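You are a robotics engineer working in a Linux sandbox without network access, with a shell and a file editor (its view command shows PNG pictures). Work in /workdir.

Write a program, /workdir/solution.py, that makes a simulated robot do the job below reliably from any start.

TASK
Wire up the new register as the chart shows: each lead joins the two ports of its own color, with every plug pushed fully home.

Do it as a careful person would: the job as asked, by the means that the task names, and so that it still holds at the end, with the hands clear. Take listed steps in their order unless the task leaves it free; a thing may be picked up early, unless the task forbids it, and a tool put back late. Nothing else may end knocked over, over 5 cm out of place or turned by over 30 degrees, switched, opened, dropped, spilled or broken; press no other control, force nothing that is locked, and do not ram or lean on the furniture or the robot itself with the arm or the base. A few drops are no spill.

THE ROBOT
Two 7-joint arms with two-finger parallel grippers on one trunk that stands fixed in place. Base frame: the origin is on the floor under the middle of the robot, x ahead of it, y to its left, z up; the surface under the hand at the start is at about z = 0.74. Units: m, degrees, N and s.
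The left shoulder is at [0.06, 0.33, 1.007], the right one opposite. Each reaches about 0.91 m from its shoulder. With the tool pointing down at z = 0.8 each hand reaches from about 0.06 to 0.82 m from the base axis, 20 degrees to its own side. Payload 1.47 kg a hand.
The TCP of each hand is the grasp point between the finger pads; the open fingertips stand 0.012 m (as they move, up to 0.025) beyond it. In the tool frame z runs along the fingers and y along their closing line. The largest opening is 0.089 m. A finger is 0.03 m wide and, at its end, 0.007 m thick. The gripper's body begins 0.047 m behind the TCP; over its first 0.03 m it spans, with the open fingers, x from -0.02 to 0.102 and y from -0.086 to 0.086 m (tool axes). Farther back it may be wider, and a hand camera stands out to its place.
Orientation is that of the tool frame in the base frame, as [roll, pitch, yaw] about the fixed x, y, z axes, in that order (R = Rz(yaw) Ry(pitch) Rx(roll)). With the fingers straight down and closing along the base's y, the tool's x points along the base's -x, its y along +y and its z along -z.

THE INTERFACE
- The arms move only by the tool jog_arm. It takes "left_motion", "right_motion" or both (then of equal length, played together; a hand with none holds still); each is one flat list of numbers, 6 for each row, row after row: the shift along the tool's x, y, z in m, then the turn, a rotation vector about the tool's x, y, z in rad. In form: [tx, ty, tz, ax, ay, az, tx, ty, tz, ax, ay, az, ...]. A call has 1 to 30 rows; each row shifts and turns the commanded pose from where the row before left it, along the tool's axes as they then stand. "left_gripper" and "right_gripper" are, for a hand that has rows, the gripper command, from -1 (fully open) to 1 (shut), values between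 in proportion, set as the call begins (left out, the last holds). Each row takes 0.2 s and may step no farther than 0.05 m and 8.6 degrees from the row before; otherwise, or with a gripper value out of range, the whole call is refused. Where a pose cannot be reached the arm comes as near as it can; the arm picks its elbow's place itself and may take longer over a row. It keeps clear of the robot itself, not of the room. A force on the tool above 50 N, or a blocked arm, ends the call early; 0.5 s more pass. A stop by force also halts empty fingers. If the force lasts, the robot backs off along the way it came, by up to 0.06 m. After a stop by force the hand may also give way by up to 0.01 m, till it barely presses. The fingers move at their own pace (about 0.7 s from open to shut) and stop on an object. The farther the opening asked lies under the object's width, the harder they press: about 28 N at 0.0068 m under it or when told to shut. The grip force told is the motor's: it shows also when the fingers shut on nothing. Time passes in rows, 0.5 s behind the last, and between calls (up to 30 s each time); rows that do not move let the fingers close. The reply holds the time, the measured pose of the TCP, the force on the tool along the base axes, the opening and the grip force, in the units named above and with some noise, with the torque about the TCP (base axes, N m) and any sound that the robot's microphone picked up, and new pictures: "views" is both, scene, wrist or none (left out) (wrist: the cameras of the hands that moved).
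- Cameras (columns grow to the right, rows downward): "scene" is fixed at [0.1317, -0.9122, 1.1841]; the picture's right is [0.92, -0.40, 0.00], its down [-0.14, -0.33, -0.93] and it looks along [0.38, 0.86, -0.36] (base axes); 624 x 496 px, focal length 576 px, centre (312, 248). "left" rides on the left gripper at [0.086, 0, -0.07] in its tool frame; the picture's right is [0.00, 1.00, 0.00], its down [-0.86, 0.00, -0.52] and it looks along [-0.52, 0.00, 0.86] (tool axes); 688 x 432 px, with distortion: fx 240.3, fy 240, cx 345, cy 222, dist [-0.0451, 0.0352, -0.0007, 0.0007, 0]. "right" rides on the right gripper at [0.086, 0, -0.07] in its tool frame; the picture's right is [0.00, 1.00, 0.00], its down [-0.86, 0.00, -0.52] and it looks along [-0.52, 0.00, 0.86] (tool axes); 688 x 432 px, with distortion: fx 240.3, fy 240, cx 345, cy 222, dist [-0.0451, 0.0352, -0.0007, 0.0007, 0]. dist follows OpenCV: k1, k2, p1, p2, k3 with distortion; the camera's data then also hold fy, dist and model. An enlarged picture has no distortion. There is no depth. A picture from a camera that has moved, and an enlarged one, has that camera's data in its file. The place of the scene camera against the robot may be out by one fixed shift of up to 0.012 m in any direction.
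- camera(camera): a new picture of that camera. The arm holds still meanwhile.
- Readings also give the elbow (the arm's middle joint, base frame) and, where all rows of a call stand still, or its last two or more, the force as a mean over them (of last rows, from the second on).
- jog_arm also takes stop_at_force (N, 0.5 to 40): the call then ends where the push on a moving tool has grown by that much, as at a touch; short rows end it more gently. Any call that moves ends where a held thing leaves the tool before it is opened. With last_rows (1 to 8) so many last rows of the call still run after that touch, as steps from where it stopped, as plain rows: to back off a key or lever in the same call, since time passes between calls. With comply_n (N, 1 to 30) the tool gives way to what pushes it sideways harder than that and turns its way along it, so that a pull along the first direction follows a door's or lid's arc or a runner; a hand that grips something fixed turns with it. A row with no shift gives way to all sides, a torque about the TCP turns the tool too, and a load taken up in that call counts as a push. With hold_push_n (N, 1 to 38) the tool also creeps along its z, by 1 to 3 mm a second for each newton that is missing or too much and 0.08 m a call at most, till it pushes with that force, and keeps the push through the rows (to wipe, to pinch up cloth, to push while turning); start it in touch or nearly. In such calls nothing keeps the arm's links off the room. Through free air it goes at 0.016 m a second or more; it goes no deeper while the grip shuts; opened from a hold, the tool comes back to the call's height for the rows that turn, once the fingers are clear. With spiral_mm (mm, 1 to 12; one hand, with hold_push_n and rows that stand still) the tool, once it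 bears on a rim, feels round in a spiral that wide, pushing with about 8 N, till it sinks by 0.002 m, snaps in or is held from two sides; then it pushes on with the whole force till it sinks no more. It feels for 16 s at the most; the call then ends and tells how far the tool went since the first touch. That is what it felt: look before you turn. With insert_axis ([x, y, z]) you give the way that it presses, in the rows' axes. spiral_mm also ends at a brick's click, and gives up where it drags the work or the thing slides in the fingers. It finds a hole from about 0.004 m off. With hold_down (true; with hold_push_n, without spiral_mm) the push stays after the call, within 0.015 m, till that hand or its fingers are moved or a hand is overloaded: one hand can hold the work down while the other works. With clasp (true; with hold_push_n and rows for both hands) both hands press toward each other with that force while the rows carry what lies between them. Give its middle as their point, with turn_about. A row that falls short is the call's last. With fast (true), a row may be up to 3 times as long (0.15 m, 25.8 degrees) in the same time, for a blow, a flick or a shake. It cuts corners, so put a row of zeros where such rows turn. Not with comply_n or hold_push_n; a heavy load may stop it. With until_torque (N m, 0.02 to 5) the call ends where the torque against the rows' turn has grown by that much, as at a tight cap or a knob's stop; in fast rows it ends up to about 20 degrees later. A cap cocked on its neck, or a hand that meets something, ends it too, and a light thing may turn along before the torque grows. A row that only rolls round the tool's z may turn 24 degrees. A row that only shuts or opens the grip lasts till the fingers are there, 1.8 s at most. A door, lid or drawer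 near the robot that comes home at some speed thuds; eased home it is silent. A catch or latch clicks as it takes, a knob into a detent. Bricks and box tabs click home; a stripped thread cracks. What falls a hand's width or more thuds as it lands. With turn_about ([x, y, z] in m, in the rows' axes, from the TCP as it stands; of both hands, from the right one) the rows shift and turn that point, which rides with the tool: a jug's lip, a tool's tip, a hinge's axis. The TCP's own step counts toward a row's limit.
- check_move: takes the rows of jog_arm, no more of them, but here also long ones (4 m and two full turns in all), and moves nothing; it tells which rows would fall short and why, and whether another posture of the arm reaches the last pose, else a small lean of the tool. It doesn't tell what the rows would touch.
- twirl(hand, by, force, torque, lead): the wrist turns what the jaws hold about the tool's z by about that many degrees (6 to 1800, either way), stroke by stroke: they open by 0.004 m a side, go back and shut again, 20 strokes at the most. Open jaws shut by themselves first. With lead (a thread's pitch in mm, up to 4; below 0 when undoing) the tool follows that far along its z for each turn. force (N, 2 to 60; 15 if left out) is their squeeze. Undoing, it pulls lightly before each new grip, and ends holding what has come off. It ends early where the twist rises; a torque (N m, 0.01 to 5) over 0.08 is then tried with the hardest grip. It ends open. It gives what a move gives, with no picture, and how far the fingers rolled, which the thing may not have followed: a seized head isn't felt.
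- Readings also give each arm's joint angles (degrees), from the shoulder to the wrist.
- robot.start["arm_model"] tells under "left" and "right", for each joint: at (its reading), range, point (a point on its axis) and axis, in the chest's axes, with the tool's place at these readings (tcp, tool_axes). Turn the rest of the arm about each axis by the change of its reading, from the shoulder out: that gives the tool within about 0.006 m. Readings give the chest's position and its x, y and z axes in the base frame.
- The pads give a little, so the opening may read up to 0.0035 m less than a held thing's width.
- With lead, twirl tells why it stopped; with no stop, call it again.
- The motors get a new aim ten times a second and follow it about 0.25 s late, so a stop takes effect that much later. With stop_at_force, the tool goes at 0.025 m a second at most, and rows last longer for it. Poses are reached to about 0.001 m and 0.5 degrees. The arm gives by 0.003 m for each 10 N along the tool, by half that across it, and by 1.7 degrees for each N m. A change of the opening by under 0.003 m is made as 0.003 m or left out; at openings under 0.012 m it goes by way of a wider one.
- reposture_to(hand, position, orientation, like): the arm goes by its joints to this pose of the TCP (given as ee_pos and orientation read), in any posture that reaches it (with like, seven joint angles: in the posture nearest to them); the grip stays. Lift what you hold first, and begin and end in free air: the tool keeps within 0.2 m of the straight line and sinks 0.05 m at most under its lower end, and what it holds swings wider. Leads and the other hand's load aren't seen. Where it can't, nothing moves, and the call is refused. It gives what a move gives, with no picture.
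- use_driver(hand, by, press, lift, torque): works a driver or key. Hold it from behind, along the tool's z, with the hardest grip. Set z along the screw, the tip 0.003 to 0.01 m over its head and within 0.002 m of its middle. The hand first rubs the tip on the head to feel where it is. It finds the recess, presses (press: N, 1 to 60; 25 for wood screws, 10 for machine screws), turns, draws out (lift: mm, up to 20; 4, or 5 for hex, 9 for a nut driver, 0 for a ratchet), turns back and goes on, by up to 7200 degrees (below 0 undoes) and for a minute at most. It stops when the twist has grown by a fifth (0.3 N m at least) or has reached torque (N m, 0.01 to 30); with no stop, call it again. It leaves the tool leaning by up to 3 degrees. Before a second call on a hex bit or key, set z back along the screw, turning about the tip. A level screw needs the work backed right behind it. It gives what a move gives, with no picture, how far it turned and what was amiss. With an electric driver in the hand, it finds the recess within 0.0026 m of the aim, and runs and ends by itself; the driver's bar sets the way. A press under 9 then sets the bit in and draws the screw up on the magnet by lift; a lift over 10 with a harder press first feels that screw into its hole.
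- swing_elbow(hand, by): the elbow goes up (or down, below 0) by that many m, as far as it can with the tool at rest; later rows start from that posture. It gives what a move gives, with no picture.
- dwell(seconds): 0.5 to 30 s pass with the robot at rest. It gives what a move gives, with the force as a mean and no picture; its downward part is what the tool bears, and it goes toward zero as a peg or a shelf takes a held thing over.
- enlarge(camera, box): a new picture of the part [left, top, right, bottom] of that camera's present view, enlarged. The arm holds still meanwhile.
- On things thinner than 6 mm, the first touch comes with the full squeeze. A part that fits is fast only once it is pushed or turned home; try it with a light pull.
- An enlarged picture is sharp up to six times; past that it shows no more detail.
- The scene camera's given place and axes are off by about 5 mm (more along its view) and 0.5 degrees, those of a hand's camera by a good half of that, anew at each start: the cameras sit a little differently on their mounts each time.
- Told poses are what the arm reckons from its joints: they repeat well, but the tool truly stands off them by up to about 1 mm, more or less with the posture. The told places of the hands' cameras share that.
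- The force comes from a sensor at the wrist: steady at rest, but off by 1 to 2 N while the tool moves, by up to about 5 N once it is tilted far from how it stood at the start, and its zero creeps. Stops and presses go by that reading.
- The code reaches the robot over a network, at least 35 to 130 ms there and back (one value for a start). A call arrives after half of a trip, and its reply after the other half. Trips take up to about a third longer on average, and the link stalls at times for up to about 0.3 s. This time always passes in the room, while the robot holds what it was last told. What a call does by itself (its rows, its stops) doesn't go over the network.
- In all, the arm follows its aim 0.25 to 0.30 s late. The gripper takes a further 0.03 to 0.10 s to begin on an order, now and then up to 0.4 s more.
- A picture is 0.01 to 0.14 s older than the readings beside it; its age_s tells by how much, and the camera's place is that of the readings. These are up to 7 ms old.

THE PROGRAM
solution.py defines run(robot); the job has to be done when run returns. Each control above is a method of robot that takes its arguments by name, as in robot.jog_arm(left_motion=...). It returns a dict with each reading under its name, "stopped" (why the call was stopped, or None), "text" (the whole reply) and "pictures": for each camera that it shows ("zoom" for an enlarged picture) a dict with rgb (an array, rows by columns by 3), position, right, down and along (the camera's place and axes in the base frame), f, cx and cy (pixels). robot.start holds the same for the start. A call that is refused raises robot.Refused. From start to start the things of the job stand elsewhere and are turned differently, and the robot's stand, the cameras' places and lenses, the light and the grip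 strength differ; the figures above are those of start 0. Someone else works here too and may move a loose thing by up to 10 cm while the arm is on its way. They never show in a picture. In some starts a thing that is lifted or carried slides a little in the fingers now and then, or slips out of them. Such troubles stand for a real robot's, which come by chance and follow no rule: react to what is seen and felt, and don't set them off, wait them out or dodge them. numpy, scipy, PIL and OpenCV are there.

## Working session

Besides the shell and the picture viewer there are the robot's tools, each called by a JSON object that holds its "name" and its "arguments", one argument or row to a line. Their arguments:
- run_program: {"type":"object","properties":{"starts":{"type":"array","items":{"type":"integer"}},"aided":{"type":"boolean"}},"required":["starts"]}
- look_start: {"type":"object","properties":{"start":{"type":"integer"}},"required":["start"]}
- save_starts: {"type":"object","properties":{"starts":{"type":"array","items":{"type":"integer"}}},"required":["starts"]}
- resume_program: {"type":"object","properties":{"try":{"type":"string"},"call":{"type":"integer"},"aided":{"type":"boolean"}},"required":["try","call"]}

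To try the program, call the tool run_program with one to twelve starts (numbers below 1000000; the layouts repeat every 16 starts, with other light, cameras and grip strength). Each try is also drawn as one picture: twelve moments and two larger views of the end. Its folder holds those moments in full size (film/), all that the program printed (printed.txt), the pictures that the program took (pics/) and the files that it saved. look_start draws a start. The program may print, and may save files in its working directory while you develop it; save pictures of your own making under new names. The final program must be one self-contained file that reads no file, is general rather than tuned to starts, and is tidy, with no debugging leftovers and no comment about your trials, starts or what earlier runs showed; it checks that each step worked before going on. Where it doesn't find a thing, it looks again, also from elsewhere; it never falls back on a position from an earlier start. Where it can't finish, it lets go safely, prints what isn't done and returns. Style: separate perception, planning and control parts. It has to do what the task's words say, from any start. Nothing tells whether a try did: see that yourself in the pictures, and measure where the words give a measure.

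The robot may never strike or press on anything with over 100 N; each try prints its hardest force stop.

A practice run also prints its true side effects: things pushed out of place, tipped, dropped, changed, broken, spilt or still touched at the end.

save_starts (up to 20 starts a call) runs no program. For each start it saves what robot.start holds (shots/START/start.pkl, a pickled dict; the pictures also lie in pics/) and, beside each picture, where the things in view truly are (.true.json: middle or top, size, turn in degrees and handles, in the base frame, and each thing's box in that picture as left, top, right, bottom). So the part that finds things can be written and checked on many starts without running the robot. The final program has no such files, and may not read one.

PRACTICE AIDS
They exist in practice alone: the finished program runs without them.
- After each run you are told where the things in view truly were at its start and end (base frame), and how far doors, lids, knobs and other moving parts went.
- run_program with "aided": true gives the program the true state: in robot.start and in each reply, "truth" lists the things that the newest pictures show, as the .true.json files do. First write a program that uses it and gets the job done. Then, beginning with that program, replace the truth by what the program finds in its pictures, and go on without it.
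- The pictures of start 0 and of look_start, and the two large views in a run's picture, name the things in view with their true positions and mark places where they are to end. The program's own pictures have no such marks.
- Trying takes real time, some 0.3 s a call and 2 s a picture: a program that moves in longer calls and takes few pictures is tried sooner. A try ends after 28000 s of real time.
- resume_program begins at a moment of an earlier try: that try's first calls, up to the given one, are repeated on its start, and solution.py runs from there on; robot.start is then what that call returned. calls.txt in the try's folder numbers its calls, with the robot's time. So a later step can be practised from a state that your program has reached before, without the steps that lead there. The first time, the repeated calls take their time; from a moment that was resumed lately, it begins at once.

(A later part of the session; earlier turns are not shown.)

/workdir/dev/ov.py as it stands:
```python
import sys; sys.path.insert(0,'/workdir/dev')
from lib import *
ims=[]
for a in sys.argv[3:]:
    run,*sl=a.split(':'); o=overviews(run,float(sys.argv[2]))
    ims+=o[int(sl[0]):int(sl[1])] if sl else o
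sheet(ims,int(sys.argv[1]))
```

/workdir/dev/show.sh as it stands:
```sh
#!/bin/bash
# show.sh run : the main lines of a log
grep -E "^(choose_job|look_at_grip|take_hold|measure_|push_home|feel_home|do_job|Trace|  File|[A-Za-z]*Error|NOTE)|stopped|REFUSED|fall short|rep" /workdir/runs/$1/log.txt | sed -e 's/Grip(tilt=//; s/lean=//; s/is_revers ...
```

{"name": "run_program", "arguments": {
  "starts": [0,1,3,13],
  "aided": true
}}

```text
start 0: the program ran to its end; ended at 553 s after 254 calls; force stops 0; side effects: none; picture: runs/012_start0/film.png
truly, at the start (base frame, m): white lead middle [0.402, 0.199, 0.743]; white plug middle [0.426, 0.032, 0.746], turned -166.0 degrees; white plug middle [0.451, 0.094, 0.746], turned -166.0 degrees; blue lead middle [0.531, -0.299, 0.743]; blue plug middle [0.492, -0.135, 0.745], turned 8.0 degrees; blue plug middle [0.537, -0.184, 0.745], turned 8.0 degrees; red lead middle [0.327, 0.037, 0.743]; red plug middle [0.344, -0.131, 0.745], turned -168.0 degrees; red plug middle [0.371, -0.07, 0.745], turned -168.0 degrees; green lead middle [0.405, -0.393, 0.743]; green plug middle [0.425, -0.226, 0.745], turned -13.0 degrees; green plug middle [0.45, -0.287, 0.745], turned -13.0 degrees; orange lead middle [0.493, 0.157, 0.743]; orange plug middle [0.526, -0.011, 0.747], turned -163.0 degrees; orange plug middle [0.548, 0.052, 0.747], turned -163.0 degrees; yellow lead middle [0.351, -0.403, 0.744]
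truly, at the end (base frame, m): white lead middle [0.464, 0.424, 0.743]; white plug middle [0.444, 0.246, 0.746], turned -172.0 degrees; white plug middle [0.542, 0.331, 0.746], turned -174.0 degrees; blue lead middle [0.462, 0.091, 0.756]; blue plug middle [0.583, 0.235, 0.776], turned -90.0 degrees; blue plug middle [0.583, -0.034, 0.776], turned -90.0 degrees; red lead middle [0.369, 0.387, 0.743]; red plug middle [0.308, 0.223, 0.745], turned 164.0 degrees; red plug middle [0.406, 0.272, 0.745], turned 178.0 degrees; orange lead middle [0.456, -0.282, 0.76]; orange plug middle [0.585, -0.415, 0.776], turned -90.0 degrees; orange plug middle [0.585, -0.166, 0.776], turned -90.0 degrees; yellow lead middle [0.446, -0.626, 0.743]; yellow plug middle [0.407, -0.475, 0.747], turned -27.0 degrees; yellow plug middle [0.515, -0.503, 0.747], turned -3.0 degrees; wiring chart middle [0.891, -0.134, 0.873], turned -97.0 degrees
Not done: the red, green, yellow, white lead(s).
clock 552.7 calls 254

start 1: the program ran to its end; ended at 571 s after 262 calls; force stops 0; side effects: none; picture: runs/012_start1/film.png
truly, at the start (base frame, m): white lead middle [0.457, 0.227, 0.743]; white plug middle [0.429, 0.061, 0.746], turned 177.0 degrees; white plug middle [0.471, 0.112, 0.746], turned 177.0 degrees; blue lead middle [0.455, -0.395, 0.743]; blue plug middle [0.541, -0.253, 0.745], turned -37.0 degrees; blue plug middle [0.542, -0.316, 0.745], turned -38.0 degrees; red lead middle [0.363, 0.145, 0.743]; red plug middle [0.334, -0.021, 0.745], turned 176.0 degrees; red plug middle [0.377, 0.03, 0.745], turned 176.0 degrees; green lead middle [0.538, -0.255, 0.745]; green plug middle [0.478, -0.102, 0.745], turned 21.0 degrees; green plug middle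 [0.534, -0.138, 0.745], turned 21.0 degrees; orange lead middle [0.52, 0.154, 0.743]; orange plug middle [0.509, -0.016, 0.747], turned -178.0 degrees; orange plug middle [0.546, 0.039, 0.747], turned -178.0 degrees; yellow lead middle [0.373, -0.365, 0.744]
truly, at the end (base frame, m): white lead middle [0.475, 0.431, 0.744]; white plug middle [0.404, 0.273, 0.749], turned 178.0 degrees; white plug middle [0.532, 0.312, 0.746], turned -177.0 degrees; blue lead middle [0.463, 0.089, 0.756]; blue plug middle [0.583, 0.235, 0.776], turned -90.0 degrees; blue plug middle [0.583, -0.034, 0.776], turned -90.0 degrees; red lead middle [0.363, 0.421, 0.743]; red plug middle [0.327, 0.248, 0.745], turned -178.0 degrees; red plug middle [0.416, 0.316, 0.745], turned 172.0 degrees; green lead middle [0.547, -0.259, 0.764]; green plug middle [0.494, -0.107, 0.749], turned 128.0 degrees; green plug middle [0.542, -0.144, 0.749], turned 143.0 degrees; orange lead middle [0.457, -0.281, 0.754]; orange plug middle [0.585, -0.415, 0.776], turned -90.0 degrees; orange plug middle [0.585, -0.166, 0.776], turned -90.0 degrees; yellow lead middle [0.455, -0.624, 0.743]
green lead: the plug lies on its side; looking again.
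Not done: the red, green, yellow, white lead(s).
clock 571.3 calls 262

start 3: the program ran to its end; ended at 443 s after 240 calls; force stops 0; side effects: none; picture: runs/012_start3/film.png
truly, at the start (base frame, m): white lead middle [0.584, 0.041, 0.743]; white plug middle [0.507, -0.111, 0.746], turned 164.0 degrees; white plug middle [0.553, -0.065, 0.747], turned 150.0 degrees; blue lead middle [0.634, -0.375, 0.743]; blue plug middle [0.579, -0.218, 0.745], turned 20.0 degrees; blue plug middle [0.634, -0.256, 0.745], turned 20.0 degrees; red lead middle [0.41, 0.041, 0.742]; red plug middle [0.437, -0.125, 0.745], turned -165.0 degrees; red plug middle [0.461, -0.063, 0.745], turned -165.0 degrees; green lead middle [0.515, -0.47, 0.743]; green plug middle [0.51, -0.302, 0.745], turned -4.0 degrees; green plug middle [0.545, -0.358, 0.745], turned -4.0 degrees; orange lead middle [0.562, 0.092, 0.745]; orange plug middle [0.62, -0.065, 0.747], turned -150.0 degrees; orange plug middle [0.632, -0.006, 0.747], turned -157.0 degrees; yellow lead middle [0.451, -0.43, 0.743]
truly, at the end (base frame, m): white lead middle [0.579, 0.325, 0.743]; white plug middle [0.534, 0.162, 0.746], turned -178.0 degrees; white plug middle [0.626, 0.209, 0.746], turned 176.0 degrees; blue lead middle [0.457, -0.075, 0.743]; blue plug middle [0.404, 0.065, 0.745], turned 12.0 degrees; blue plug middle [0.475, 0.065, 0.745], turned 7.0 degrees; red lead middle [0.458, 0.32, 0.743]; red plug middle [0.419, 0.156, 0.745], turned -177.0 degrees; red plug middle [0.497, 0.203, 0.745], turned 175.0 degrees; green lead middle [0.514, -0.727, 0.743]; green plug middle [0.467, -0.559, 0.745], turned -4.0 degrees; green plug middle [0.604, -0.62, 0.745], turned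 -17.0 degrees; orange lead middle [0.492, -0.326, 0.744]; orange plug middle [0.55, -0.5, 0.747], turned 12.0 degrees; orange plug middle [0.425, -0.431, 0.747], turned 2.0 degrees; yellow lead middle [0.521, -0.726, 0.744]
orange lead: a finger came down on something; looking again.
orange lead: a finger came down on something; looking again.
orange lead: a finger came down on something; looking again.
orange lead: a finger came down on something; looking again.
orange lead: a finger came down on something; looking again.
Not done: the red, green, blue, orange, yellow, white lead(s).
clock 443.4 calls 240

start 13: the program ran to its end; ended at 519 s after 326 calls; force stops 0; side effects: white till lead a on the floor; white till lead b on the floor; picture: runs/012_start13/film.png
truly, at the start (base frame, m): white lead middle [0.395, 0.21, 0.743]; white plug middle [0.351, 0.047, 0.746], turned 171.0 degrees; white plug middle [0.398, 0.094, 0.746], turned 171.0 degrees; blue lead middle [0.41, -0.247, 0.744]; blue plug middle [0.477, -0.094, 0.746], turned -31.0 degrees; blue plug middle [0.489, -0.159, 0.746], turned -30.0 degrees; red lead middle [0.327, 0.306, 0.743]; red plug middle [0.31, 0.138, 0.745], turned 180.0 degrees; red plug middle [0.349, 0.192, 0.745], turned 180.0 degrees; green lead middle [0.426, -0.174, 0.743]; green plug middle [0.351, -0.024, 0.745], turned 21.0 degrees; green plug middle [0.407, -0.059, 0.745], turned 22.0 degrees; orange lead middle [0.437, 0.188, 0.743]; orange plug middle [0.429, 0.02, 0.747], turned -156.0 degrees; orange plug middle [0.443, 0.085, 0.747], turned -156.0 degrees; yellow lead middle [0.262, -0.241, 0.743]
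truly, at the end (base frame, m): white plug middle [0.262, 0.368, 0.009], turned -70.0 degrees; blue lead middle [0.412, 0.193, 0.754]; blue plug middle [0.533, 0.334, 0.775], turned -89.0 degrees; blue plug middle [0.533, 0.067, 0.775], turned -92.0 degrees; red lead middle [0.303, 0.518, 0.743]; red plug middle [0.312, 0.318, 0.745], turned -166.0 degrees; red plug middle [0.383, 0.471, 0.745], turned -174.0 degrees; green lead middle [0.465, -0.191, 0.745]; green plug middle [0.422, -0.055, 0.748], turned -10.0 degrees; green plug middle [0.404, -0.082, 0.745], turned 34.0 degrees; orange lead middle [0.413, -0.169, 0.755]; orange plug middle [0.535, -0.066, 0.776], turned -90.0 degrees; yellow lead middle [0.419, -0.524, 0.743]; yellow plug middle [0.392, -0.359, 0.747], turned -16.0 degrees; yellow plug middle [0.485, -0.411, 0.747], turned -3.0 degrees
orange lead: it is no longer where it lay; looking again.
Not done: the red, green, yellow, white lead(s).
clock 518.9 calls 326
```

```bash
cd /workdir; for s in 0 1 3 13; do dev/show.sh 012_start$s 150 | grep -E "choose|do_job: SETB|False" | sed 's/choose_job: //; s/\.0//g'; echo; done; python dev/ov.py 4 0.37 012_start0 012_start1 012_start3 012_start13
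```

```text
right yellow[367, -296]h91SIDE CABLE[348, -511] t0 rev c00 -> LeadMove [462, -718]h90 turns -14 14 cost 01
left white[449, 94]h-77 CABLE[374, 303] t0 rev c00 -> LeadMove [390, 522]h-90 turns 30 -30 cost 03
left red[344, -129]h-77 CABLE[304, 137] t0 c00 -> LeadMove [365, 493]h-90 turns 25 -25 cost 02
right green[450, -286]h54 CABLE[318, -474] t0 rev c00 -> LeadMove [462, -659]h90 turns -1 1 cost 00
right orange[546, 54]h-73 CABLE[471, 265] t0 rev c00 -> LeadMove [363, -127]h-90 turns -9 9 cost 0.83
left white[427, 309]h-86 CABLE[417, 524] t0 rev c00 -> LeadMove [465, 522]h-90 turns -51 51 cost 05
right green[535, -452]h87 CABLE[449, -660] t0 rev c00 -> LeadMove [362, -717]h90 turns -22 22 cost 02
right orange[427, -331]h-84 body[426, -327] t5 c00 -> Insertion [582, -167]h-0 turns 96 84 cost 0.10
right orange[332, -389]h-81 body[331, -384] t5 c00 -> Insertion [582, -415]h-0 turns 99 81 cost 0.28
left blue[491, -140]h98 body[492, -145] t5 c00 -> Insertion [583, 233]h-0 turns -82 -98 cost 0.49
right blue[545, -130]h-57 CABLE[518, -88] t0 c0.36 -> PlugMove [483, -100]h-57 turns 128 0 cost 0.13
right blue[484, -95]h-60 body[481, -91] t5 c00 -> Insertion [583, -37]h-0 turns 120 60 cost 0.12

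left red[377, 30]h-95 CABLE[376, 255] t0 rev c00 -> LeadMove [367, 523]h-90 turns -12 12 cost 01
right yellow[346, -198]h93SIDE CABLE[357, -451] t0 c00 -> LeadMove [465, -717]h90 turns -78 78 cost 08
left white[430, 60]h-95 CABLE[463, 334] t0 rev c00 -> LeadMove [492, 522]h-90 turns -169 -11 cost 0.53
left orange[509, -14]h-87 CABLE[536, 264] t0 rev c02 -> LeadMove [391, -156]h90 turns 158 -158 cost 0.64
right orange[431, 118]h92 CABLE[414, -158] t0 rev c00 -> LeadMove [391, -127]h-90 turns 29 151 cost 0.27
right blue[541, -276]h70 CABLE[510, -529] t0 rev c0.60 -> LeadMove [366, -68]h90 turns 66 -66 cost 0.87
right yellow[511, -458]h91 CABLE[532, -689] t0 c0.30 -> LeadMove [465, -717]h90 turns -169 -11 cost 0.35
right orange[435, -348]h-93 body[435, -343] t5 c00 -> Insertion [585, -166]h-0 turns 87 93 cost 09
right orange[334, -383]h-88 body[333, -378] t5 c00 -> Insertion [584, -415]h-0 turns 92 88 cost 0.27
left blue[444, 114]h86 body[443, 109] t5 c00 -> Insertion [585, -35]h-0 turns -94 -86 cost 09
left blue[365, 194]h96 body[366, 190] t5 c00 -> Insertion [585, 234]h-0 turns -84 -96 cost 08
left green[494, -108]h109 body[496, -113] t5 c00 -> Insertion [585, -124]h-0 turns -71 -109 cost 0.41
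do_job: SETBACK the plug lies on its side

left red[460, -63]h-76 CABLE[380, 147] t0 rev c00 -> LeadMove [466, 423]h-90 turns 24 -24 cost 0.31
right green[543, -359]h87 CABLE[507, -581] t0 rev c00 -> LeadMove [512, -817]h90 turns -1 1 cost 0.43
right yellow[467, -317]h90SIDE CABLE[432, -536] t0 rev c00 -> LeadMove [512, -758]h90 turns -8 8 cost 0.16
right blue[632, -258]h108 CABLE[634, -472] t0 c0.60 -> LeadMove [464, -167]h90 turns 135 45 cost 0.80
right yellow[565, -549]h89 CABLE[518, -764] t0 rev c00 -> LeadMove [537, -817]h90 turns 15 -15 cost 0.56
left white[552, -66]h-119 CABLE[626, 138] t0 c00 -> LeadMove [591, 423]h-90 turns -195 15 cost 0.92
right orange[656, -79]h-2 CABLE[386, -8] t0 rev c1.97 -> LeadMove [489, -226]h-90 turns 108 -108 cost 0.52
do_job: SETBACK a finger came down on something
right orange[656, -80]h-2 CABLE[388, 8] t0 rev c0.95 -> LeadMove [489, -226]h-90 turns 62 -62 cost 0.48
do_job: SETBACK a finger came down on something
right orange[656, -80]h-2 CABLE[387, 6] t0 rev c0.42 -> LeadMove [489, -226]h-90 turns 63 -63 cost 0.48
do_job: SETBACK a finger came down on something
right orange[656, -79]h-2 CABLE[392, -19] t0 rev c0.84 -> LeadMove [489, -226]h-90 turns 134 -134 cost 0.54
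do_job: SETBACK a finger came down on something
right orange[656, -80]h-2 CABLE[395, 16] t0 rev c1.25 -> LeadMove [489, -226]h-90 turns 29 -29 cost 0.45
do_job: SETBACK a finger came down on something
right orange[655, -80]h-3 CABLE[385, 7] t0 rev c00 -> LeadMove [489, -226]h-90 turns 62 -62 cost 0.47

left red[348, 191]h-91 CABLE[332, 416] t0 rev c00 -> LeadMove [312, 620]h-90 turns -9 9 cost 01
right yellow[311, -136]h76SIDE CABLE[236, -343] t0 rev c00 -> LeadMove [417, -619]h90 turns -19 19 cost 02
left white[398, 92]h-98 CABLE[415, 314] t0 rev c00 -> LeadMove [312, 561]h-90 turns -10 10 cost 01
left blue[478, -93]h60 CABLE[351, -317] t0 c00 -> LeadMove [339, 30]h90 turns -94 94 cost 0.89
left blue[339, 264]h92 body[339, 259] t5 c00 -> Insertion [533, 66]h0 turns -88 -92 cost 09
left blue[297, 271]h95 body[297, 266] t5 c00 -> Insertion [532, 334]h0 turns -85 -95 cost 0.13
left orange[433, 172]h74 body[432, 168] t5 c00 -> Insertion [534, -65]h0 turns -106 -74 cost 0.11
do_job: SETBACK it is no longer where it lay
right orange[428, 18]h-67 body[426, 23] t5 c00 -> Insertion [535, -315]h0 turns 112 68 cost 0.13
left orange[460, 62]h65 CABLE[439, 17] t0 c0.36 -> PlugMove [434, 32]h65 turns -123 -0 cost 0.12
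left orange[436, 27]h76 body[435, 22] t5 c00 -> Insertion [534, -65]h0 turns -105 -75 cost 0.10
right red[247, 349]h-92 body[247, 354] t0 c00 -> PlugMove [308, 319]h0 turns 88 92 cost 0.82
left red[394, 409]h-33 CABLE[246, 504] t0 rev c0.60 -> LeadMove [312, 620]h-90 turns -32 32 cost 03
```

View /tmp/a.png

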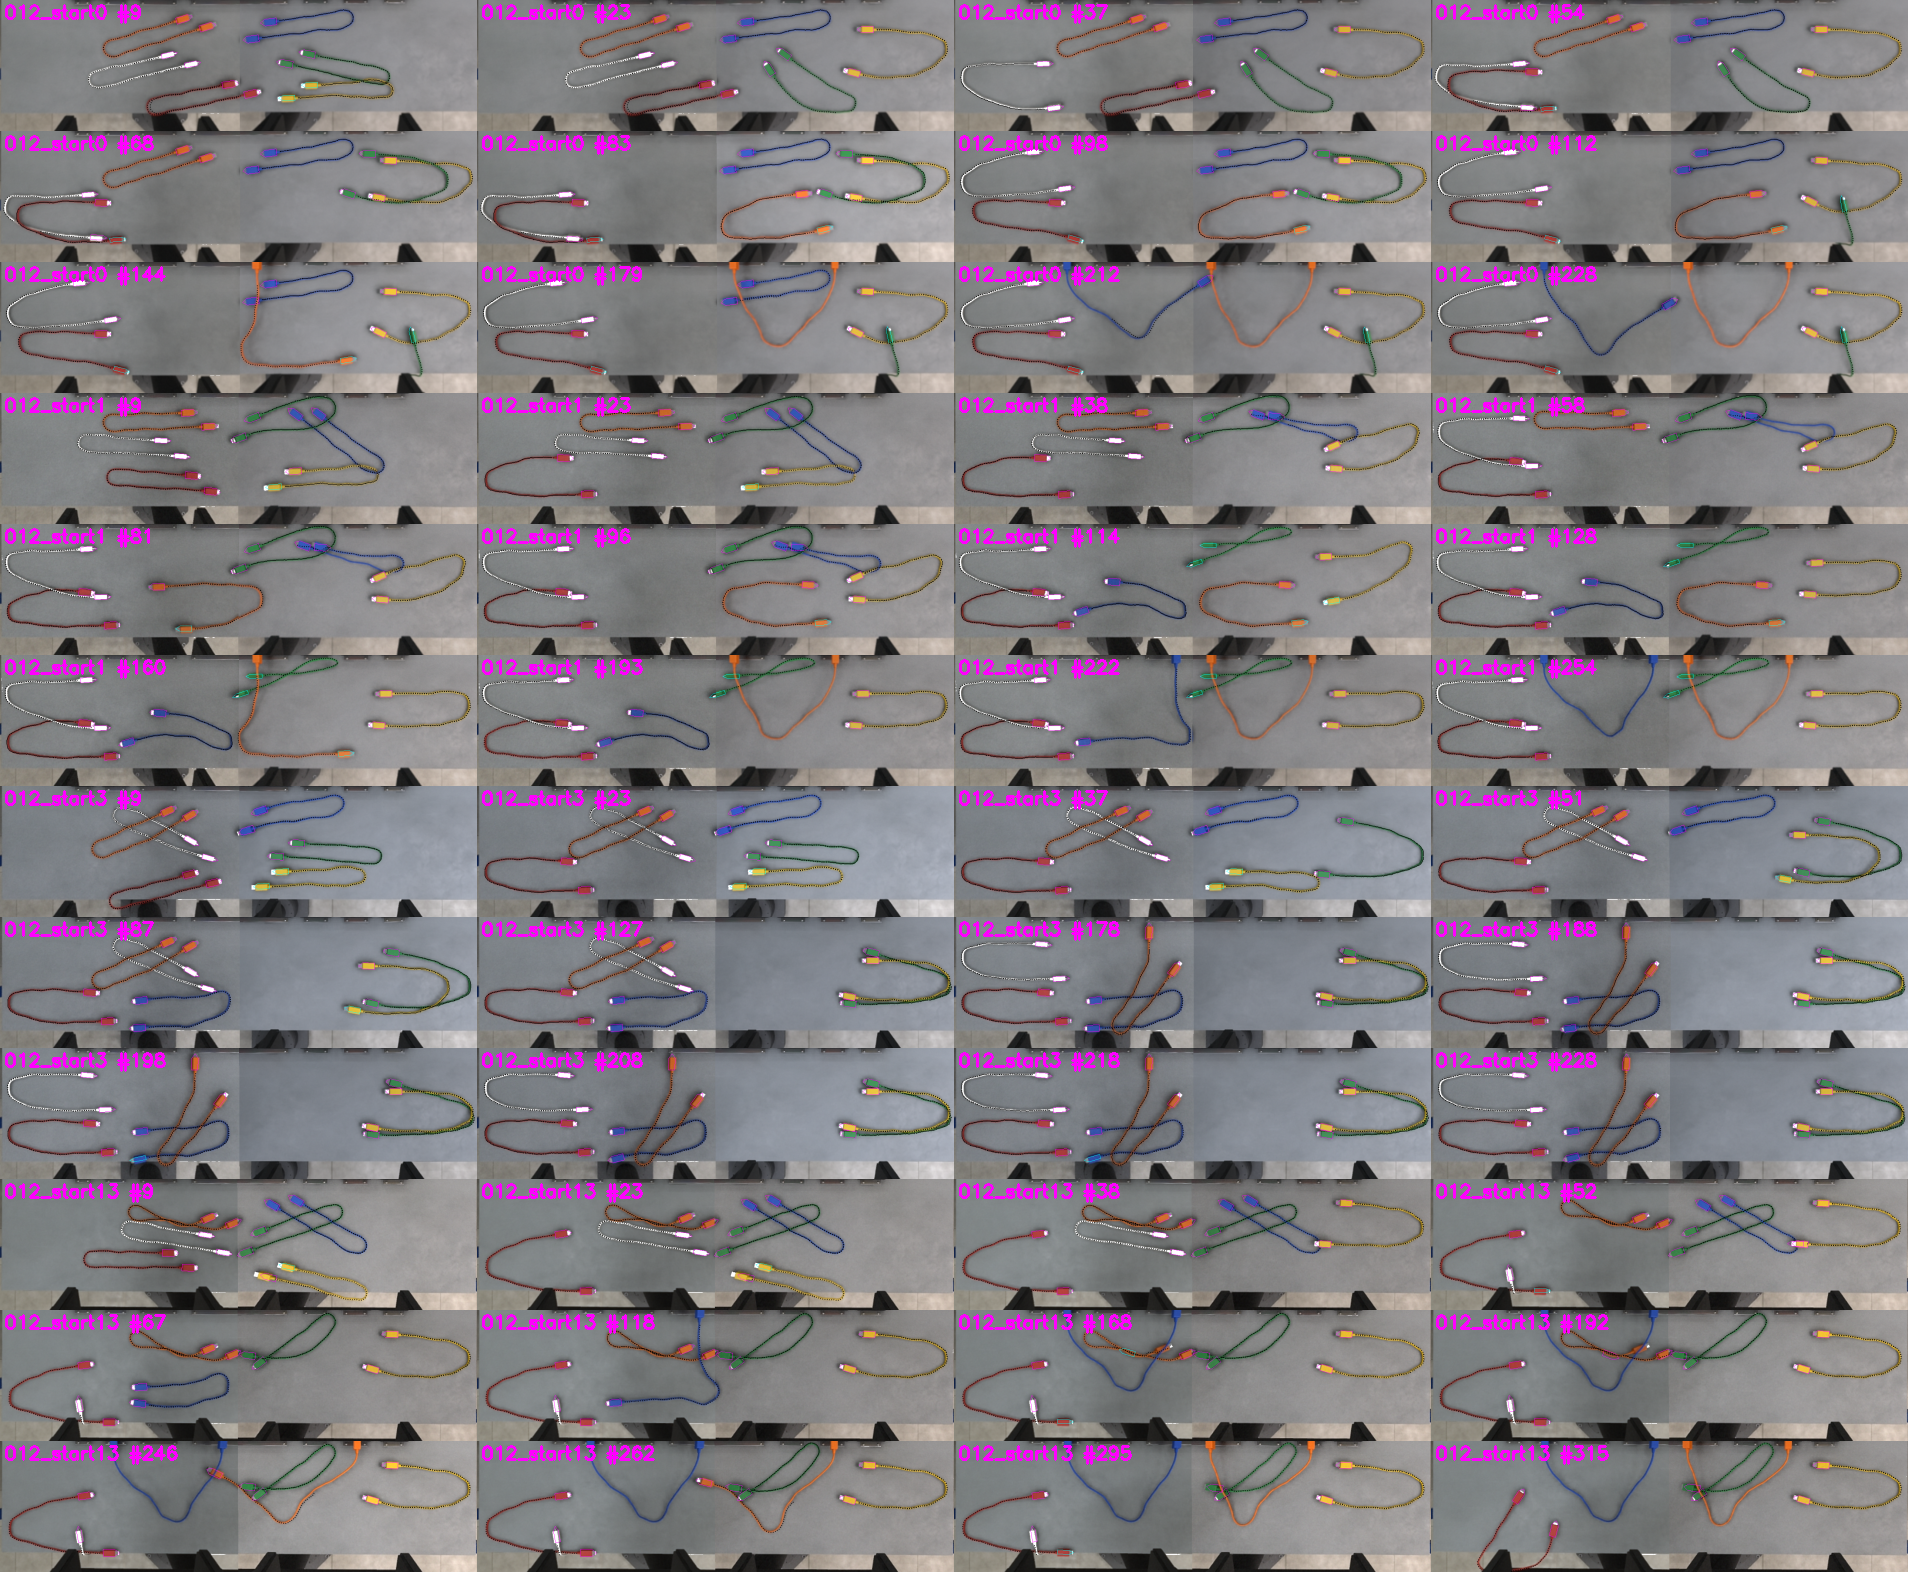

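```bash
cd /workdir && wc -l src/*.py && cat src/00_head.py src/10_camera.py src/20_ports.py
```

```text
  192 src/00_head.py
  133 src/10_camera.py
  141 src/20_ports.py
  293 src/30_plugs.py
  490 src/40_plan.py
  435 src/50_control.py
 1684 total
"""Wires up the register: each lead is plugged into the two ports of its own colour.

The hand cameras are first calibrated on the robot's own fingertips and the row of ports is
surveyed. Then, plug by plug: look at the table, choose a plug, a port and a hand, pick the plug
up from above, line it up with the port in one enlarged picture and push it in till it snaps.
A plug that is covered, out of reach or badly turned is first moved to a better place.

Frames: a plug's x runs toward its tip, from the middle of its body; a port's x runs into the
device, from the middle of the hole; z is up in both. Units are m, degrees and N.
"""

import functools
import itertools
from collections import Counter
from dataclasses import dataclass, field, replace

import cv2
import numpy as np
from scipy import ndimage
from scipy.spatial.transform import Rotation

# ----------------------------------------------------------------------------
# The things of the job and the hand
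# ----------------------------------------------------------------------------


@dataclass(frozen=True)
class Shape:
    """A kind of plug: its body's section, its metal tip's length and the rim of its port."""
    width: float
    height: float
    tip: float
    rim: tuple
    is_round: bool = False


FLAT = Shape(0.018, 0.011, 0.009, (0.0146, 0.0071))
SQUARE = Shape(0.017, 0.014, 0.013, (0.0142, 0.0104))
BARREL = Shape(0.013, 0.013, 0.0095, (0.0066, 0.0066), is_round=True)
SHAPES = {"red": FLAT, "green": FLAT, "blue": FLAT, "orange": SQUARE, "yellow": SQUARE, "white": BARREL}
HUES = {"red": (-20, 12), "orange": (12, 35), "yellow": (35, 70), "green": (95, 175), "blue": (195, 255)}

HALF_BODY = 0.016           # half the length of a plug's body
BODY_ROUNDING = 0.002
COLLAR = 0.010              # the strain relief behind the body
CABLE = 0.004               # diameter
LEAD_LENGTH = 0.47
LOOP_LENGTH = 0.28          # of a folded lead, from its bend to its farther tip
PATCH = (0.034, 0.026)      # the coloured field round a port

TABLE_Z = 0.74
PORT_Z = TABLE_Z + 0.0357
TABLE_DEPTH = 0.31          # from the devices' fronts to the table's edge
TABLE_HALF_LENGTH = 0.65
DEVICE_STEPS = ((0.0, 0.106), (0.032, 0.17), (0.12, 0.35))  # how far back the devices get how high

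SIDES = ("left", "right")
OUTWARD = {"left": 1, "right": -1}
FULL_OPENING = 0.089
FINGER_END = 0.025          # beyond the TCP, with the fingers nearly shut
FINGER_HALF_WIDTH = 0.015
FINGER_THICKNESS = 0.008
SHOULDERS = {side: np.array([0.06, 0.33 * OUTWARD[side], 1.007]) for side in SIDES}
CAMERA_PLACE = np.array([0.086, 0.0, -0.07])
X, Y, Z = np.eye(3)

# ----------------------------------------------------------------------------
# Geometry
# ----------------------------------------------------------------------------


def unit(vector):
    return np.asarray(vector, float) / np.linalg.norm(vector)


def turn(axis, degrees):
    return Rotation.from_euler(axis, degrees, degrees=True).as_matrix()


def wrap(degrees):
    return (degrees + 180) % 360 - 180


def azimuth(vector):
    return np.degrees(np.arctan2(vector[..., 1], vector[..., 0]))


def ramp(values, low, high):
    return np.clip((values - low) / (high - low), 0, 1)


def grid(xs, ys, z=0.0):
    """The points of a grid, shaped (len(xs), len(ys), 3)."""
    x, y = np.meshgrid(xs, ys, indexing="ij")
    return np.stack([x, y, np.full(x.shape, float(z))], -1)


@dataclass
class Pose:
    p: np.ndarray
    R: np.ndarray = field(default_factory=lambda: np.eye(3))

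    def apply(self, points):
        return np.asarray(points, float) @ self.R.T + self.p

    def local(self, points):
        return (np.asarray(points, float) - self.p) @ self.R

    def __matmul__(self, other):
        return Pose(self.apply(other.p), self.R @ other.R)

    def inverse(self):
        return Pose(-self.p @ self.R, self.R.T)

    def moved(self, shift):
        return Pose(self.p + shift, self.R)

    def ahead(self, distance):
        return self.moved(distance * self.R[:, 0])

    def at_height(self, z):
        return self.moved((z - self.p[2]) * Z)

    def turn_to(self, other):
        """The rotation vector, in this pose's axes, that leads to the other's orientation."""
        return Rotation.from_matrix(self.R.T @ other.R).as_rotvec()

    def gap_to(self, other):
        """Distance and angle to another pose."""
        return np.linalg.norm(other.p - self.p), np.degrees(np.linalg.norm(self.turn_to(other)))

    def turned(self, degrees):
        """This pose, turned about the vertical."""
        return Pose(self.p, turn("z", degrees) @ self.R)

    def toward(self, other, share):
        """The pose this share of the way to another."""
        return Pose(self.p + share * (other.p - self.p), self.R @ Rotation.from_rotvec(share * self.turn_to(other)).as_matrix())

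    @property
    def yaw(self):
        return azimuth(self.R[:, 0])


def subdivide(path, step, angle):
    """The path with poses put in between, none farther from the last than this step and angle."""
    poses = [path[0]]
    for start, end in zip(path, path[1:]):
        distance, degrees = start.gap_to(end)
        count = int(max(1, np.ceil(distance / step), np.ceil(degrees / angle)))
        poses += [start.toward(end, number / count) for number in range(1, count + 1)]
    return poses


@dataclass(eq=False)
class Port:
    colour: str
    pose: Pose
    filled: bool = False

    @property
    def seat(self):
        """The pose of a plug that is fully home."""
        return self.pose.ahead(-HALF_BODY)


@dataclass(eq=False)
class Plug:
    """A plug that lies on the table. `cable` follows its cable from the collar on, as far as it shows.

    Of a hidden plug only the cable shows, and its pose is a guess.
    """
    colour: str
    pose: Pose
    on_side: bool = False
    table: "TableMap" = None
    cable: np.ndarray = None
    is_hidden: bool = False

    @property
    def section(self):
        """Width and height as it lies."""
        shape = SHAPES[self.colour]
        return (shape.height, shape.width) if self.on_side else (shape.width, shape.height)


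class Setback(Exception):
    """A step did not work; the plug is laid down and the table is looked at anew."""


class LiesOnItsSide(Setback):
    """The plug has to be rolled over before it can go into its port."""
# ----------------------------------------------------------------------------
# Perception: cameras and outline fitting
# ----------------------------------------------------------------------------

class View:
    """A picture with its camera model. `shift` corrects the camera's place, `gains` its colour cast."""

    def __init__(self, picture, shift=np.zeros(3), gains=np.ones(3)):
        self.rgb = (np.asarray(picture["rgb"], np.float32) * np.float32(gains)).astype(np.float32)
        self.axes = np.array([picture["right"], picture["down"], picture["along"]], float)
        self.origin = np.asarray(picture["position"], float) + shift @ self.axes
        self.focal = np.array([picture["f"], picture.get("fy", picture["f"])])
        self.centre = np.array([picture["cx"], picture["cy"]])
        self.dist = np.asarray(picture.get("dist", np.zeros(5)), float)

    def depth(self, points):
        return (points - self.origin) @ self.axes[2]

    def project(self, points):
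        local = (points - self.origin) @ self.axes.T
        depth = np.maximum(local[..., 2], 1e-3)
        x, y = np.clip(local[..., 0] / depth, -3, 3), np.clip(local[..., 1] / depth, -3, 3)
        k1, k2, p1, p2, k3 = self.dist
        r2 = x * x + y * y
        radial = 1 + r2 * (k1 + r2 * (k2 + r2 * k3))
        u = x * radial + 2 * p1 * x * y + p2 * (r2 + 2 * x * x)
        v = y * radial + p1 * (r2 + 2 * y * y) + 2 * p2 * x * y
        return np.stack([u, v], -1) * self.focal + self.centre

    def on_plane(self, pixels, point, normal):
        """Where the rays through these pixels meet a plane."""
        matrix = np.array([[self.focal[0], 0, self.centre[0]], [0, self.focal[1], self.centre[1]], [0, 0, 1]])
        flat = cv2.undistortPoints(np.asarray(pixels, float).reshape(-1, 1, 2), matrix, self.dist).reshape(-1, 2)
        rays = np.c_[flat, np.ones(len(flat))] @ self.axes
        return self.origin + rays * ((point - self.origin) @ normal / (rays @ normal))[:, None]

    def shows(self, pixels, margin=1):
        rows, columns = self.rgb.shape[:2]
        return np.all((pixels >= margin) & (pixels <= np.array([columns, rows]) - 1 - margin), axis=-1)


def sample(image, pixels):
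    """Bilinear values of an image at pixels of shape (a, b, 2)."""
    pixels = pixels.astype(np.float32)
    return cv2.remap(image, pixels[..., 0], pixels[..., 1], cv2.INTER_LINEAR, borderMode=cv2.BORDER_REPLICATE)


class Outline:
    """Points on the edges of a thing, in its own frame, each with a direction and a point on its bright side."""

    def __init__(self, edges, radius=0.0, spacing=0.001):
        points, tangents, insides, numbers = [], [], [], []
        for number, (start, end, inside) in enumerate(edges):
            start, end = np.asarray(start, float), np.asarray(end, float)
            count = max(3, int(np.linalg.norm(end - start) / spacing))
            for share in (np.arange(count) + 0.5) / count:
                points.append(start + share * (end - start))
                tangents.append(unit(end - start))
                insides.append(inside)
                numbers.append(number)
        self.points, self.tangents = np.array(points), np.array(tangents)
        self.insides, self.numbers, self.radius = np.array(insides, float), np.array(numbers), radius

    def part(self, keep):
        """Drops all but these points."""
        self.points, self.tangents, self.insides = self.points[keep], self.tangents[keep], self.insides[keep]
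        self.numbers = np.unique(self.numbers[keep], return_inverse=True)[1]
        return self

    def pixels(self, view, pose):
        """The outline's pixels and outward normals when the thing has this pose."""
        points = pose.apply(self.points)
        pixels = view.project(points)
        along = view.project(points + 1e-4 * self.tangents @ pose.R.T) - pixels
        normals = along[:, ::-1] * [1, -1] / (np.linalg.norm(along, axis=1, keepdims=True) + 1e-12)
        normals *= np.sign(((pixels - view.project(pose.apply(self.insides))) * normals).sum(1))[:, None]
        if self.radius:
            rays = points - view.origin
            outward = np.cross(rays, self.tangents @ pose.R.T)
            outward /= np.linalg.norm(outward, axis=1, keepdims=True)
            step = view.project(points + self.radius * outward) - pixels
            pixels = pixels + normals * np.abs((step * normals).sum(1))[:, None]
        return pixels, normals


def edge_offsets(shade, pixels, normals, reach):
    """How far along each normal the shade drops most, and how steeply."""
    steps = np.arange(-reach - 2, reach + 2.01, 0.5)
    profiles = sample(shade, pixels[:, None] + steps[None, :, None] * normals[:, None])
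    drop = -ndimage.gaussian_filter1d(profiles, 1.6, order=1, axis=1, mode="nearest")
    best = np.argmax((drop * np.exp(-0.5 * (steps / (1.5 * reach)) ** 2))[:, 4:-4], axis=1) + 4
    rows = np.arange(len(best))
    before, peak, after = drop[rows, best - 1], drop[rows, best], drop[rows, best + 1]
    bend = np.minimum(before - 2 * peak + after, -1e-9)
    return steps[best] + 0.5 * np.clip(0.5 * (before - after) / bend, -1, 1), np.maximum(peak, 0)


def fit_outline(view, shade, outline, place, spread, reaches, start=None):
    """Fits the pose place(values) so that the outline lies on the shade's edges.

    `spread` says how far each value is expected from zero. Returns the values and, for each
    edge, the share of its points that ended on an edge of the picture.
    """
    spread = np.asarray(spread, float)
    values = np.zeros(len(spread)) if start is None else np.asarray(start, float)
    for reach in reaches:
        pixels, normals = outline.pixels(view, place(values))
        offsets, strength = edge_offsets(shade, pixels, normals, reach)
        targets = pixels + offsets[:, None] * normals
        weight = np.minimum(strength / (np.percentile(strength, 60) + 1e-9), 1) * view.shows(targets, 2)
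        scale = max(0.6, 0.25 * reach)

        def misses(trial):
            return ((outline.pixels(view, place(trial))[0] - targets) * normals).sum(1)

        for _ in range(6):
            miss = misses(values)
            slope = np.stack([(misses(values + 0.01 * step) - miss) * 100 for step in np.diag(spread)], 1)
            trust = weight / (1 + (miss / scale) ** 2) / scale ** 2
            normal = slope.T @ (slope * trust[:, None]) + np.eye(len(spread))
            values = values - spread * np.linalg.solve(normal, slope.T @ (trust * miss) + values / spread)
    found = (np.abs(misses(values)) < 1.5) & (weight > 0.25)
    return values, np.bincount(outline.numbers, found) / np.bincount(outline.numbers)


def best_placement(view, shade, outline, place, trials, gap):
    """Of the trial values, those for which the shade is brightest inside the outline against outside."""
    def contrast(values):
        pixels, normals = outline.pixels(view, place(values))
        pairs = sample(shade, np.stack([pixels - gap * normals, pixels + gap * normals], 1))
        return np.sum(pairs[:, 0] - pairs[:, 1])

    return max(trials, key=contrast)


def finger_outline(opening):
    """The edges of the two fingertips, in the tool's frame, that the hand's camera sees against the table."""
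    edges = []
    for sign in (1, -1):
        def at(x, out, z):
            return x, sign * (opening / 2 + out), z

        inside = at(0.012, 0.003, 0.006)
        edges += [(at(0.014, 0.003, 0.011), at(0.014, 0.0065, 0.011), inside),
                  (at(0.014, 0.0081, 0.010), at(0.014, 0.0081, 0.006), inside),
                  (at(0.011, 0.0, 0.0105), at(-0.010, 0.0, 0.0105), inside)]
    return Outline(edges, spacing=0.0005)


def camera_shift(picture, tool, opening):
    """How far the camera sits off its told place, along its own axes, as its open fingers show; or None."""
    view, outline = View(picture), finger_outline(opening)
    shade = -np.log(view.rgb.max(2) + 10)

    def place(shift):
        return tool.moved(-np.asarray(shift) @ view.axes)

    steps = np.arange(-0.006, 0.0061, 0.0015)
    start = best_placement(view, shade, outline, place, itertools.product(steps, steps, steps[::2]), 4)
    shift, found = fit_outline(view, shade, outline, place, [0.004] * 3, (8, 5, 3, 2), start)
    return shift if found.mean() > 0.7 else None


def colour_gains(picture):
    """Gains that make the table grey, from a picture whose upper half shows mostly table."""
    rgb = np.asarray(picture["rgb"], float)
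    table = np.median(rgb[:len(rgb) // 3].reshape(-1, 3), axis=0)
    return table.mean() / table


# ----------------------------------------------------------------------------
# Perception: colours and ports
# ----------------------------------------------------------------------------

def colour_masks(rgb, grey):
    """For each lead's colour, how surely each pixel has it (0 to 1). `grey` is the table's brightness."""
    hue, saturation, value = cv2.split(cv2.cvtColor(rgb, cv2.COLOR_RGB2HSV))
    vivid = ramp(saturation, 0.2, 0.4) * ramp(value / grey, 0.25, 0.45)
    masks = {colour: vivid * ((hue - low) % 360 < high - low) for colour, (low, high) in HUES.items()}
    masks["white"] = ramp(rgb.min(2) / grey, 1.1, 1.28) * (1 - ramp(saturation, 0.15, 0.25))
    return {colour: mask.astype(np.float32) for colour, mask in masks.items()}


def colour_shade(view, colour):
    """A picture that is bright where the colour is, and changes evenly across its blurred edges."""
    if colour == "white":
        return view.rgb.min(2)
    pure = cv2.cvtColor(np.float32([[[np.mean(HUES[colour]) % 360, 1, 1]]]), cv2.COLOR_HSV2RGB)[0, 0]
    return view.rgb @ np.float32(unit(pure - pure.mean()))


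def port_outline(shape, visible_width=None):
    """A port's edges: those of its patch and of its rim, or as much as shows through a gap this wide."""
    half_y, half_z = np.array(PATCH) / 2
    span = half_y - 0.004 if visible_width is None else visible_width / 2
    edges = [((0, -span, z), (0, span, z), (0, 0, 0)) for z in (-half_z, half_z)]
    if visible_width is None:
        edges += [((0, y, 0.004 - half_z), (0, y, half_z - 0.004), (0, 0, 0)) for y in (-half_y, half_y)]
    if shape.is_round:
        angles = np.linspace(0, 2 * np.pi, 12, endpoint=False)
        corners = np.c_[np.zeros(12), np.cos(angles), np.sin(angles)]
    else:
        corners = np.array([(0, 1, 1), (0, -1, 1), (0, -1, -1), (0, 1, -1)])
    corners = corners * (0, shape.rim[0] / 2, shape.rim[1] / 2)
    for start, end in zip(corners, np.roll(corners, 1, axis=0)):
        edges.append((0.9 * start + 0.1 * end, 0.1 * start + 0.9 * end, start + end))
    return Outline(edges, spacing=0.0007)


def port_candidates(view):
    """Coloured patches at the ports' height with a hole in them and a dark ground: (score, colour, place)."""
    step = 0.002
    xs, ys = np.arange(0.42, 0.82, step), np.arange(-0.8, 0.8, step)
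    grey = np.median(view.rgb[:len(view.rgb) // 4])
    masks = colour_masks(view.rgb, grey)
    masks["white"] = ramp(view.rgb.min(2) / grey, 0.45, 0.85).astype(np.float32)
    masks["light"] = ramp(view.rgb.max(2) / grey, 0.45, 0.85).astype(np.float32)
    levels = {dz: view.project(grid(xs, ys, PORT_Z + dz)) for dz in (-0.024, -0.017, -0.009, 0.0, 0.009)}

    def band(name, dz, dy, width):
        values = sample(masks[name], levels[dz]) * view.shows(levels[dz])
        return ndimage.shift(ndimage.uniform_filter1d(values, round(width / step), axis=1), (0, dy / step), order=0)

    ground = (band("light", -0.024, 0, 0.03) + band("light", -0.017, 0, 0.03)) / 2
    found = []
    for colour in SHAPES:
        ring = np.min([band(colour, -0.009, 0, 0.026), band(colour, 0.009, 0, 0.026),
                       band(colour, 0.0, 0.012, 0.006), band(colour, 0.0, -0.012, 0.006)], axis=0)
        beside = (band(colour, 0.0, 0.022, 0.006) + band(colour, 0.0, -0.022, 0.006)) / 2
        score = ring - ground - 0.5 * beside - 0.4 * band(colour, 0.0, 0, 0.006)
        peaks = (score == ndimage.maximum_filter(score, 15)) & (score > 0.25)
        found += [(score[i, j], colour, np.array([xs[i], ys[j], PORT_Z])) for i, j in zip(*np.nonzero(peaks))]
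    return found


def find_ports(views):
    """The ports that these views show, at most two of a colour, and the frame of their row; or None."""
    sightings = []
    for view in views:
        for score, colour, place in port_candidates(view):
            shift, found = fit_outline(view, colour_shade(view, colour), port_outline(SHAPES[colour]),
                                       lambda values: Pose(place + values), (0.006, 0.006, 0.0003), (3, 2, 2))
            if found[:4].mean() > 0.6:
                sightings.append((score * view.focal[0] / view.depth(place), colour, place + shift))
    places = np.array([place for _, _, place in sightings]).reshape(-1, 3)
    lines = [np.polyfit([a[1], b[1]], [a[0], b[0]], 1) for a, b in itertools.combinations(places, 2)
             if abs(a[1] - b[1]) > max(0.15, 3 * abs(a[0] - b[0]))]
    if not lines:
        return None
    in_row = max((np.abs(np.polyval(line, places[:, 1]) - places[:, 0]) < 0.006 for line in lines), key=np.sum)
    line = np.polyfit(places[in_row, 1], places[in_row, 0], 1)
    facing = turn("z", -np.degrees(np.arctan(line[0])))
    ports = []
    for _, colour, place in sorted(itertools.compress(sightings, in_row), key=lambda sighting: -sighting[0]):
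        is_new = all(abs(port.pose.p[1] - place[1]) > 0.025 for port in ports)
        if is_new and sum(port.colour == colour for port in ports) < 2:
            ports.append(Port(colour, Pose(np.array([np.polyval(line, place[1]), place[1], PORT_Z]), facing)))
    middle = (places[in_row, 1].min() + places[in_row, 1].max()) / 2
    return ports, Pose(np.array([np.polyval(line, middle), middle, TABLE_Z]), facing)


def measure_port(view, port, gap):
    """The port's pose as seen through the gap between the fingers, or None."""
    shape, shade = SHAPES[port.colour], colour_shade(view, port.colour)
    outline = port_outline(shape, visible_width=gap - 0.004)

    def place(values):
        depth, across, growth = values
        return port.pose @ Pose(np.array([depth, across, 0]), (1 + growth) * np.eye(3))

    steps = np.arange(-0.007, 0.0071, 0.0007)
    start = best_placement(view, shade, outline, place, itertools.product(steps, steps, [0.0]), 2.5)
    values, found = fit_outline(view, shade, outline, place, (0.004, 0.004, 0.01), (4, 3, 2), start)
    return place(values * (1, 1, 0)) if found[2:].mean() > 0.45 and found[:2].max() > 0.5 else None
```

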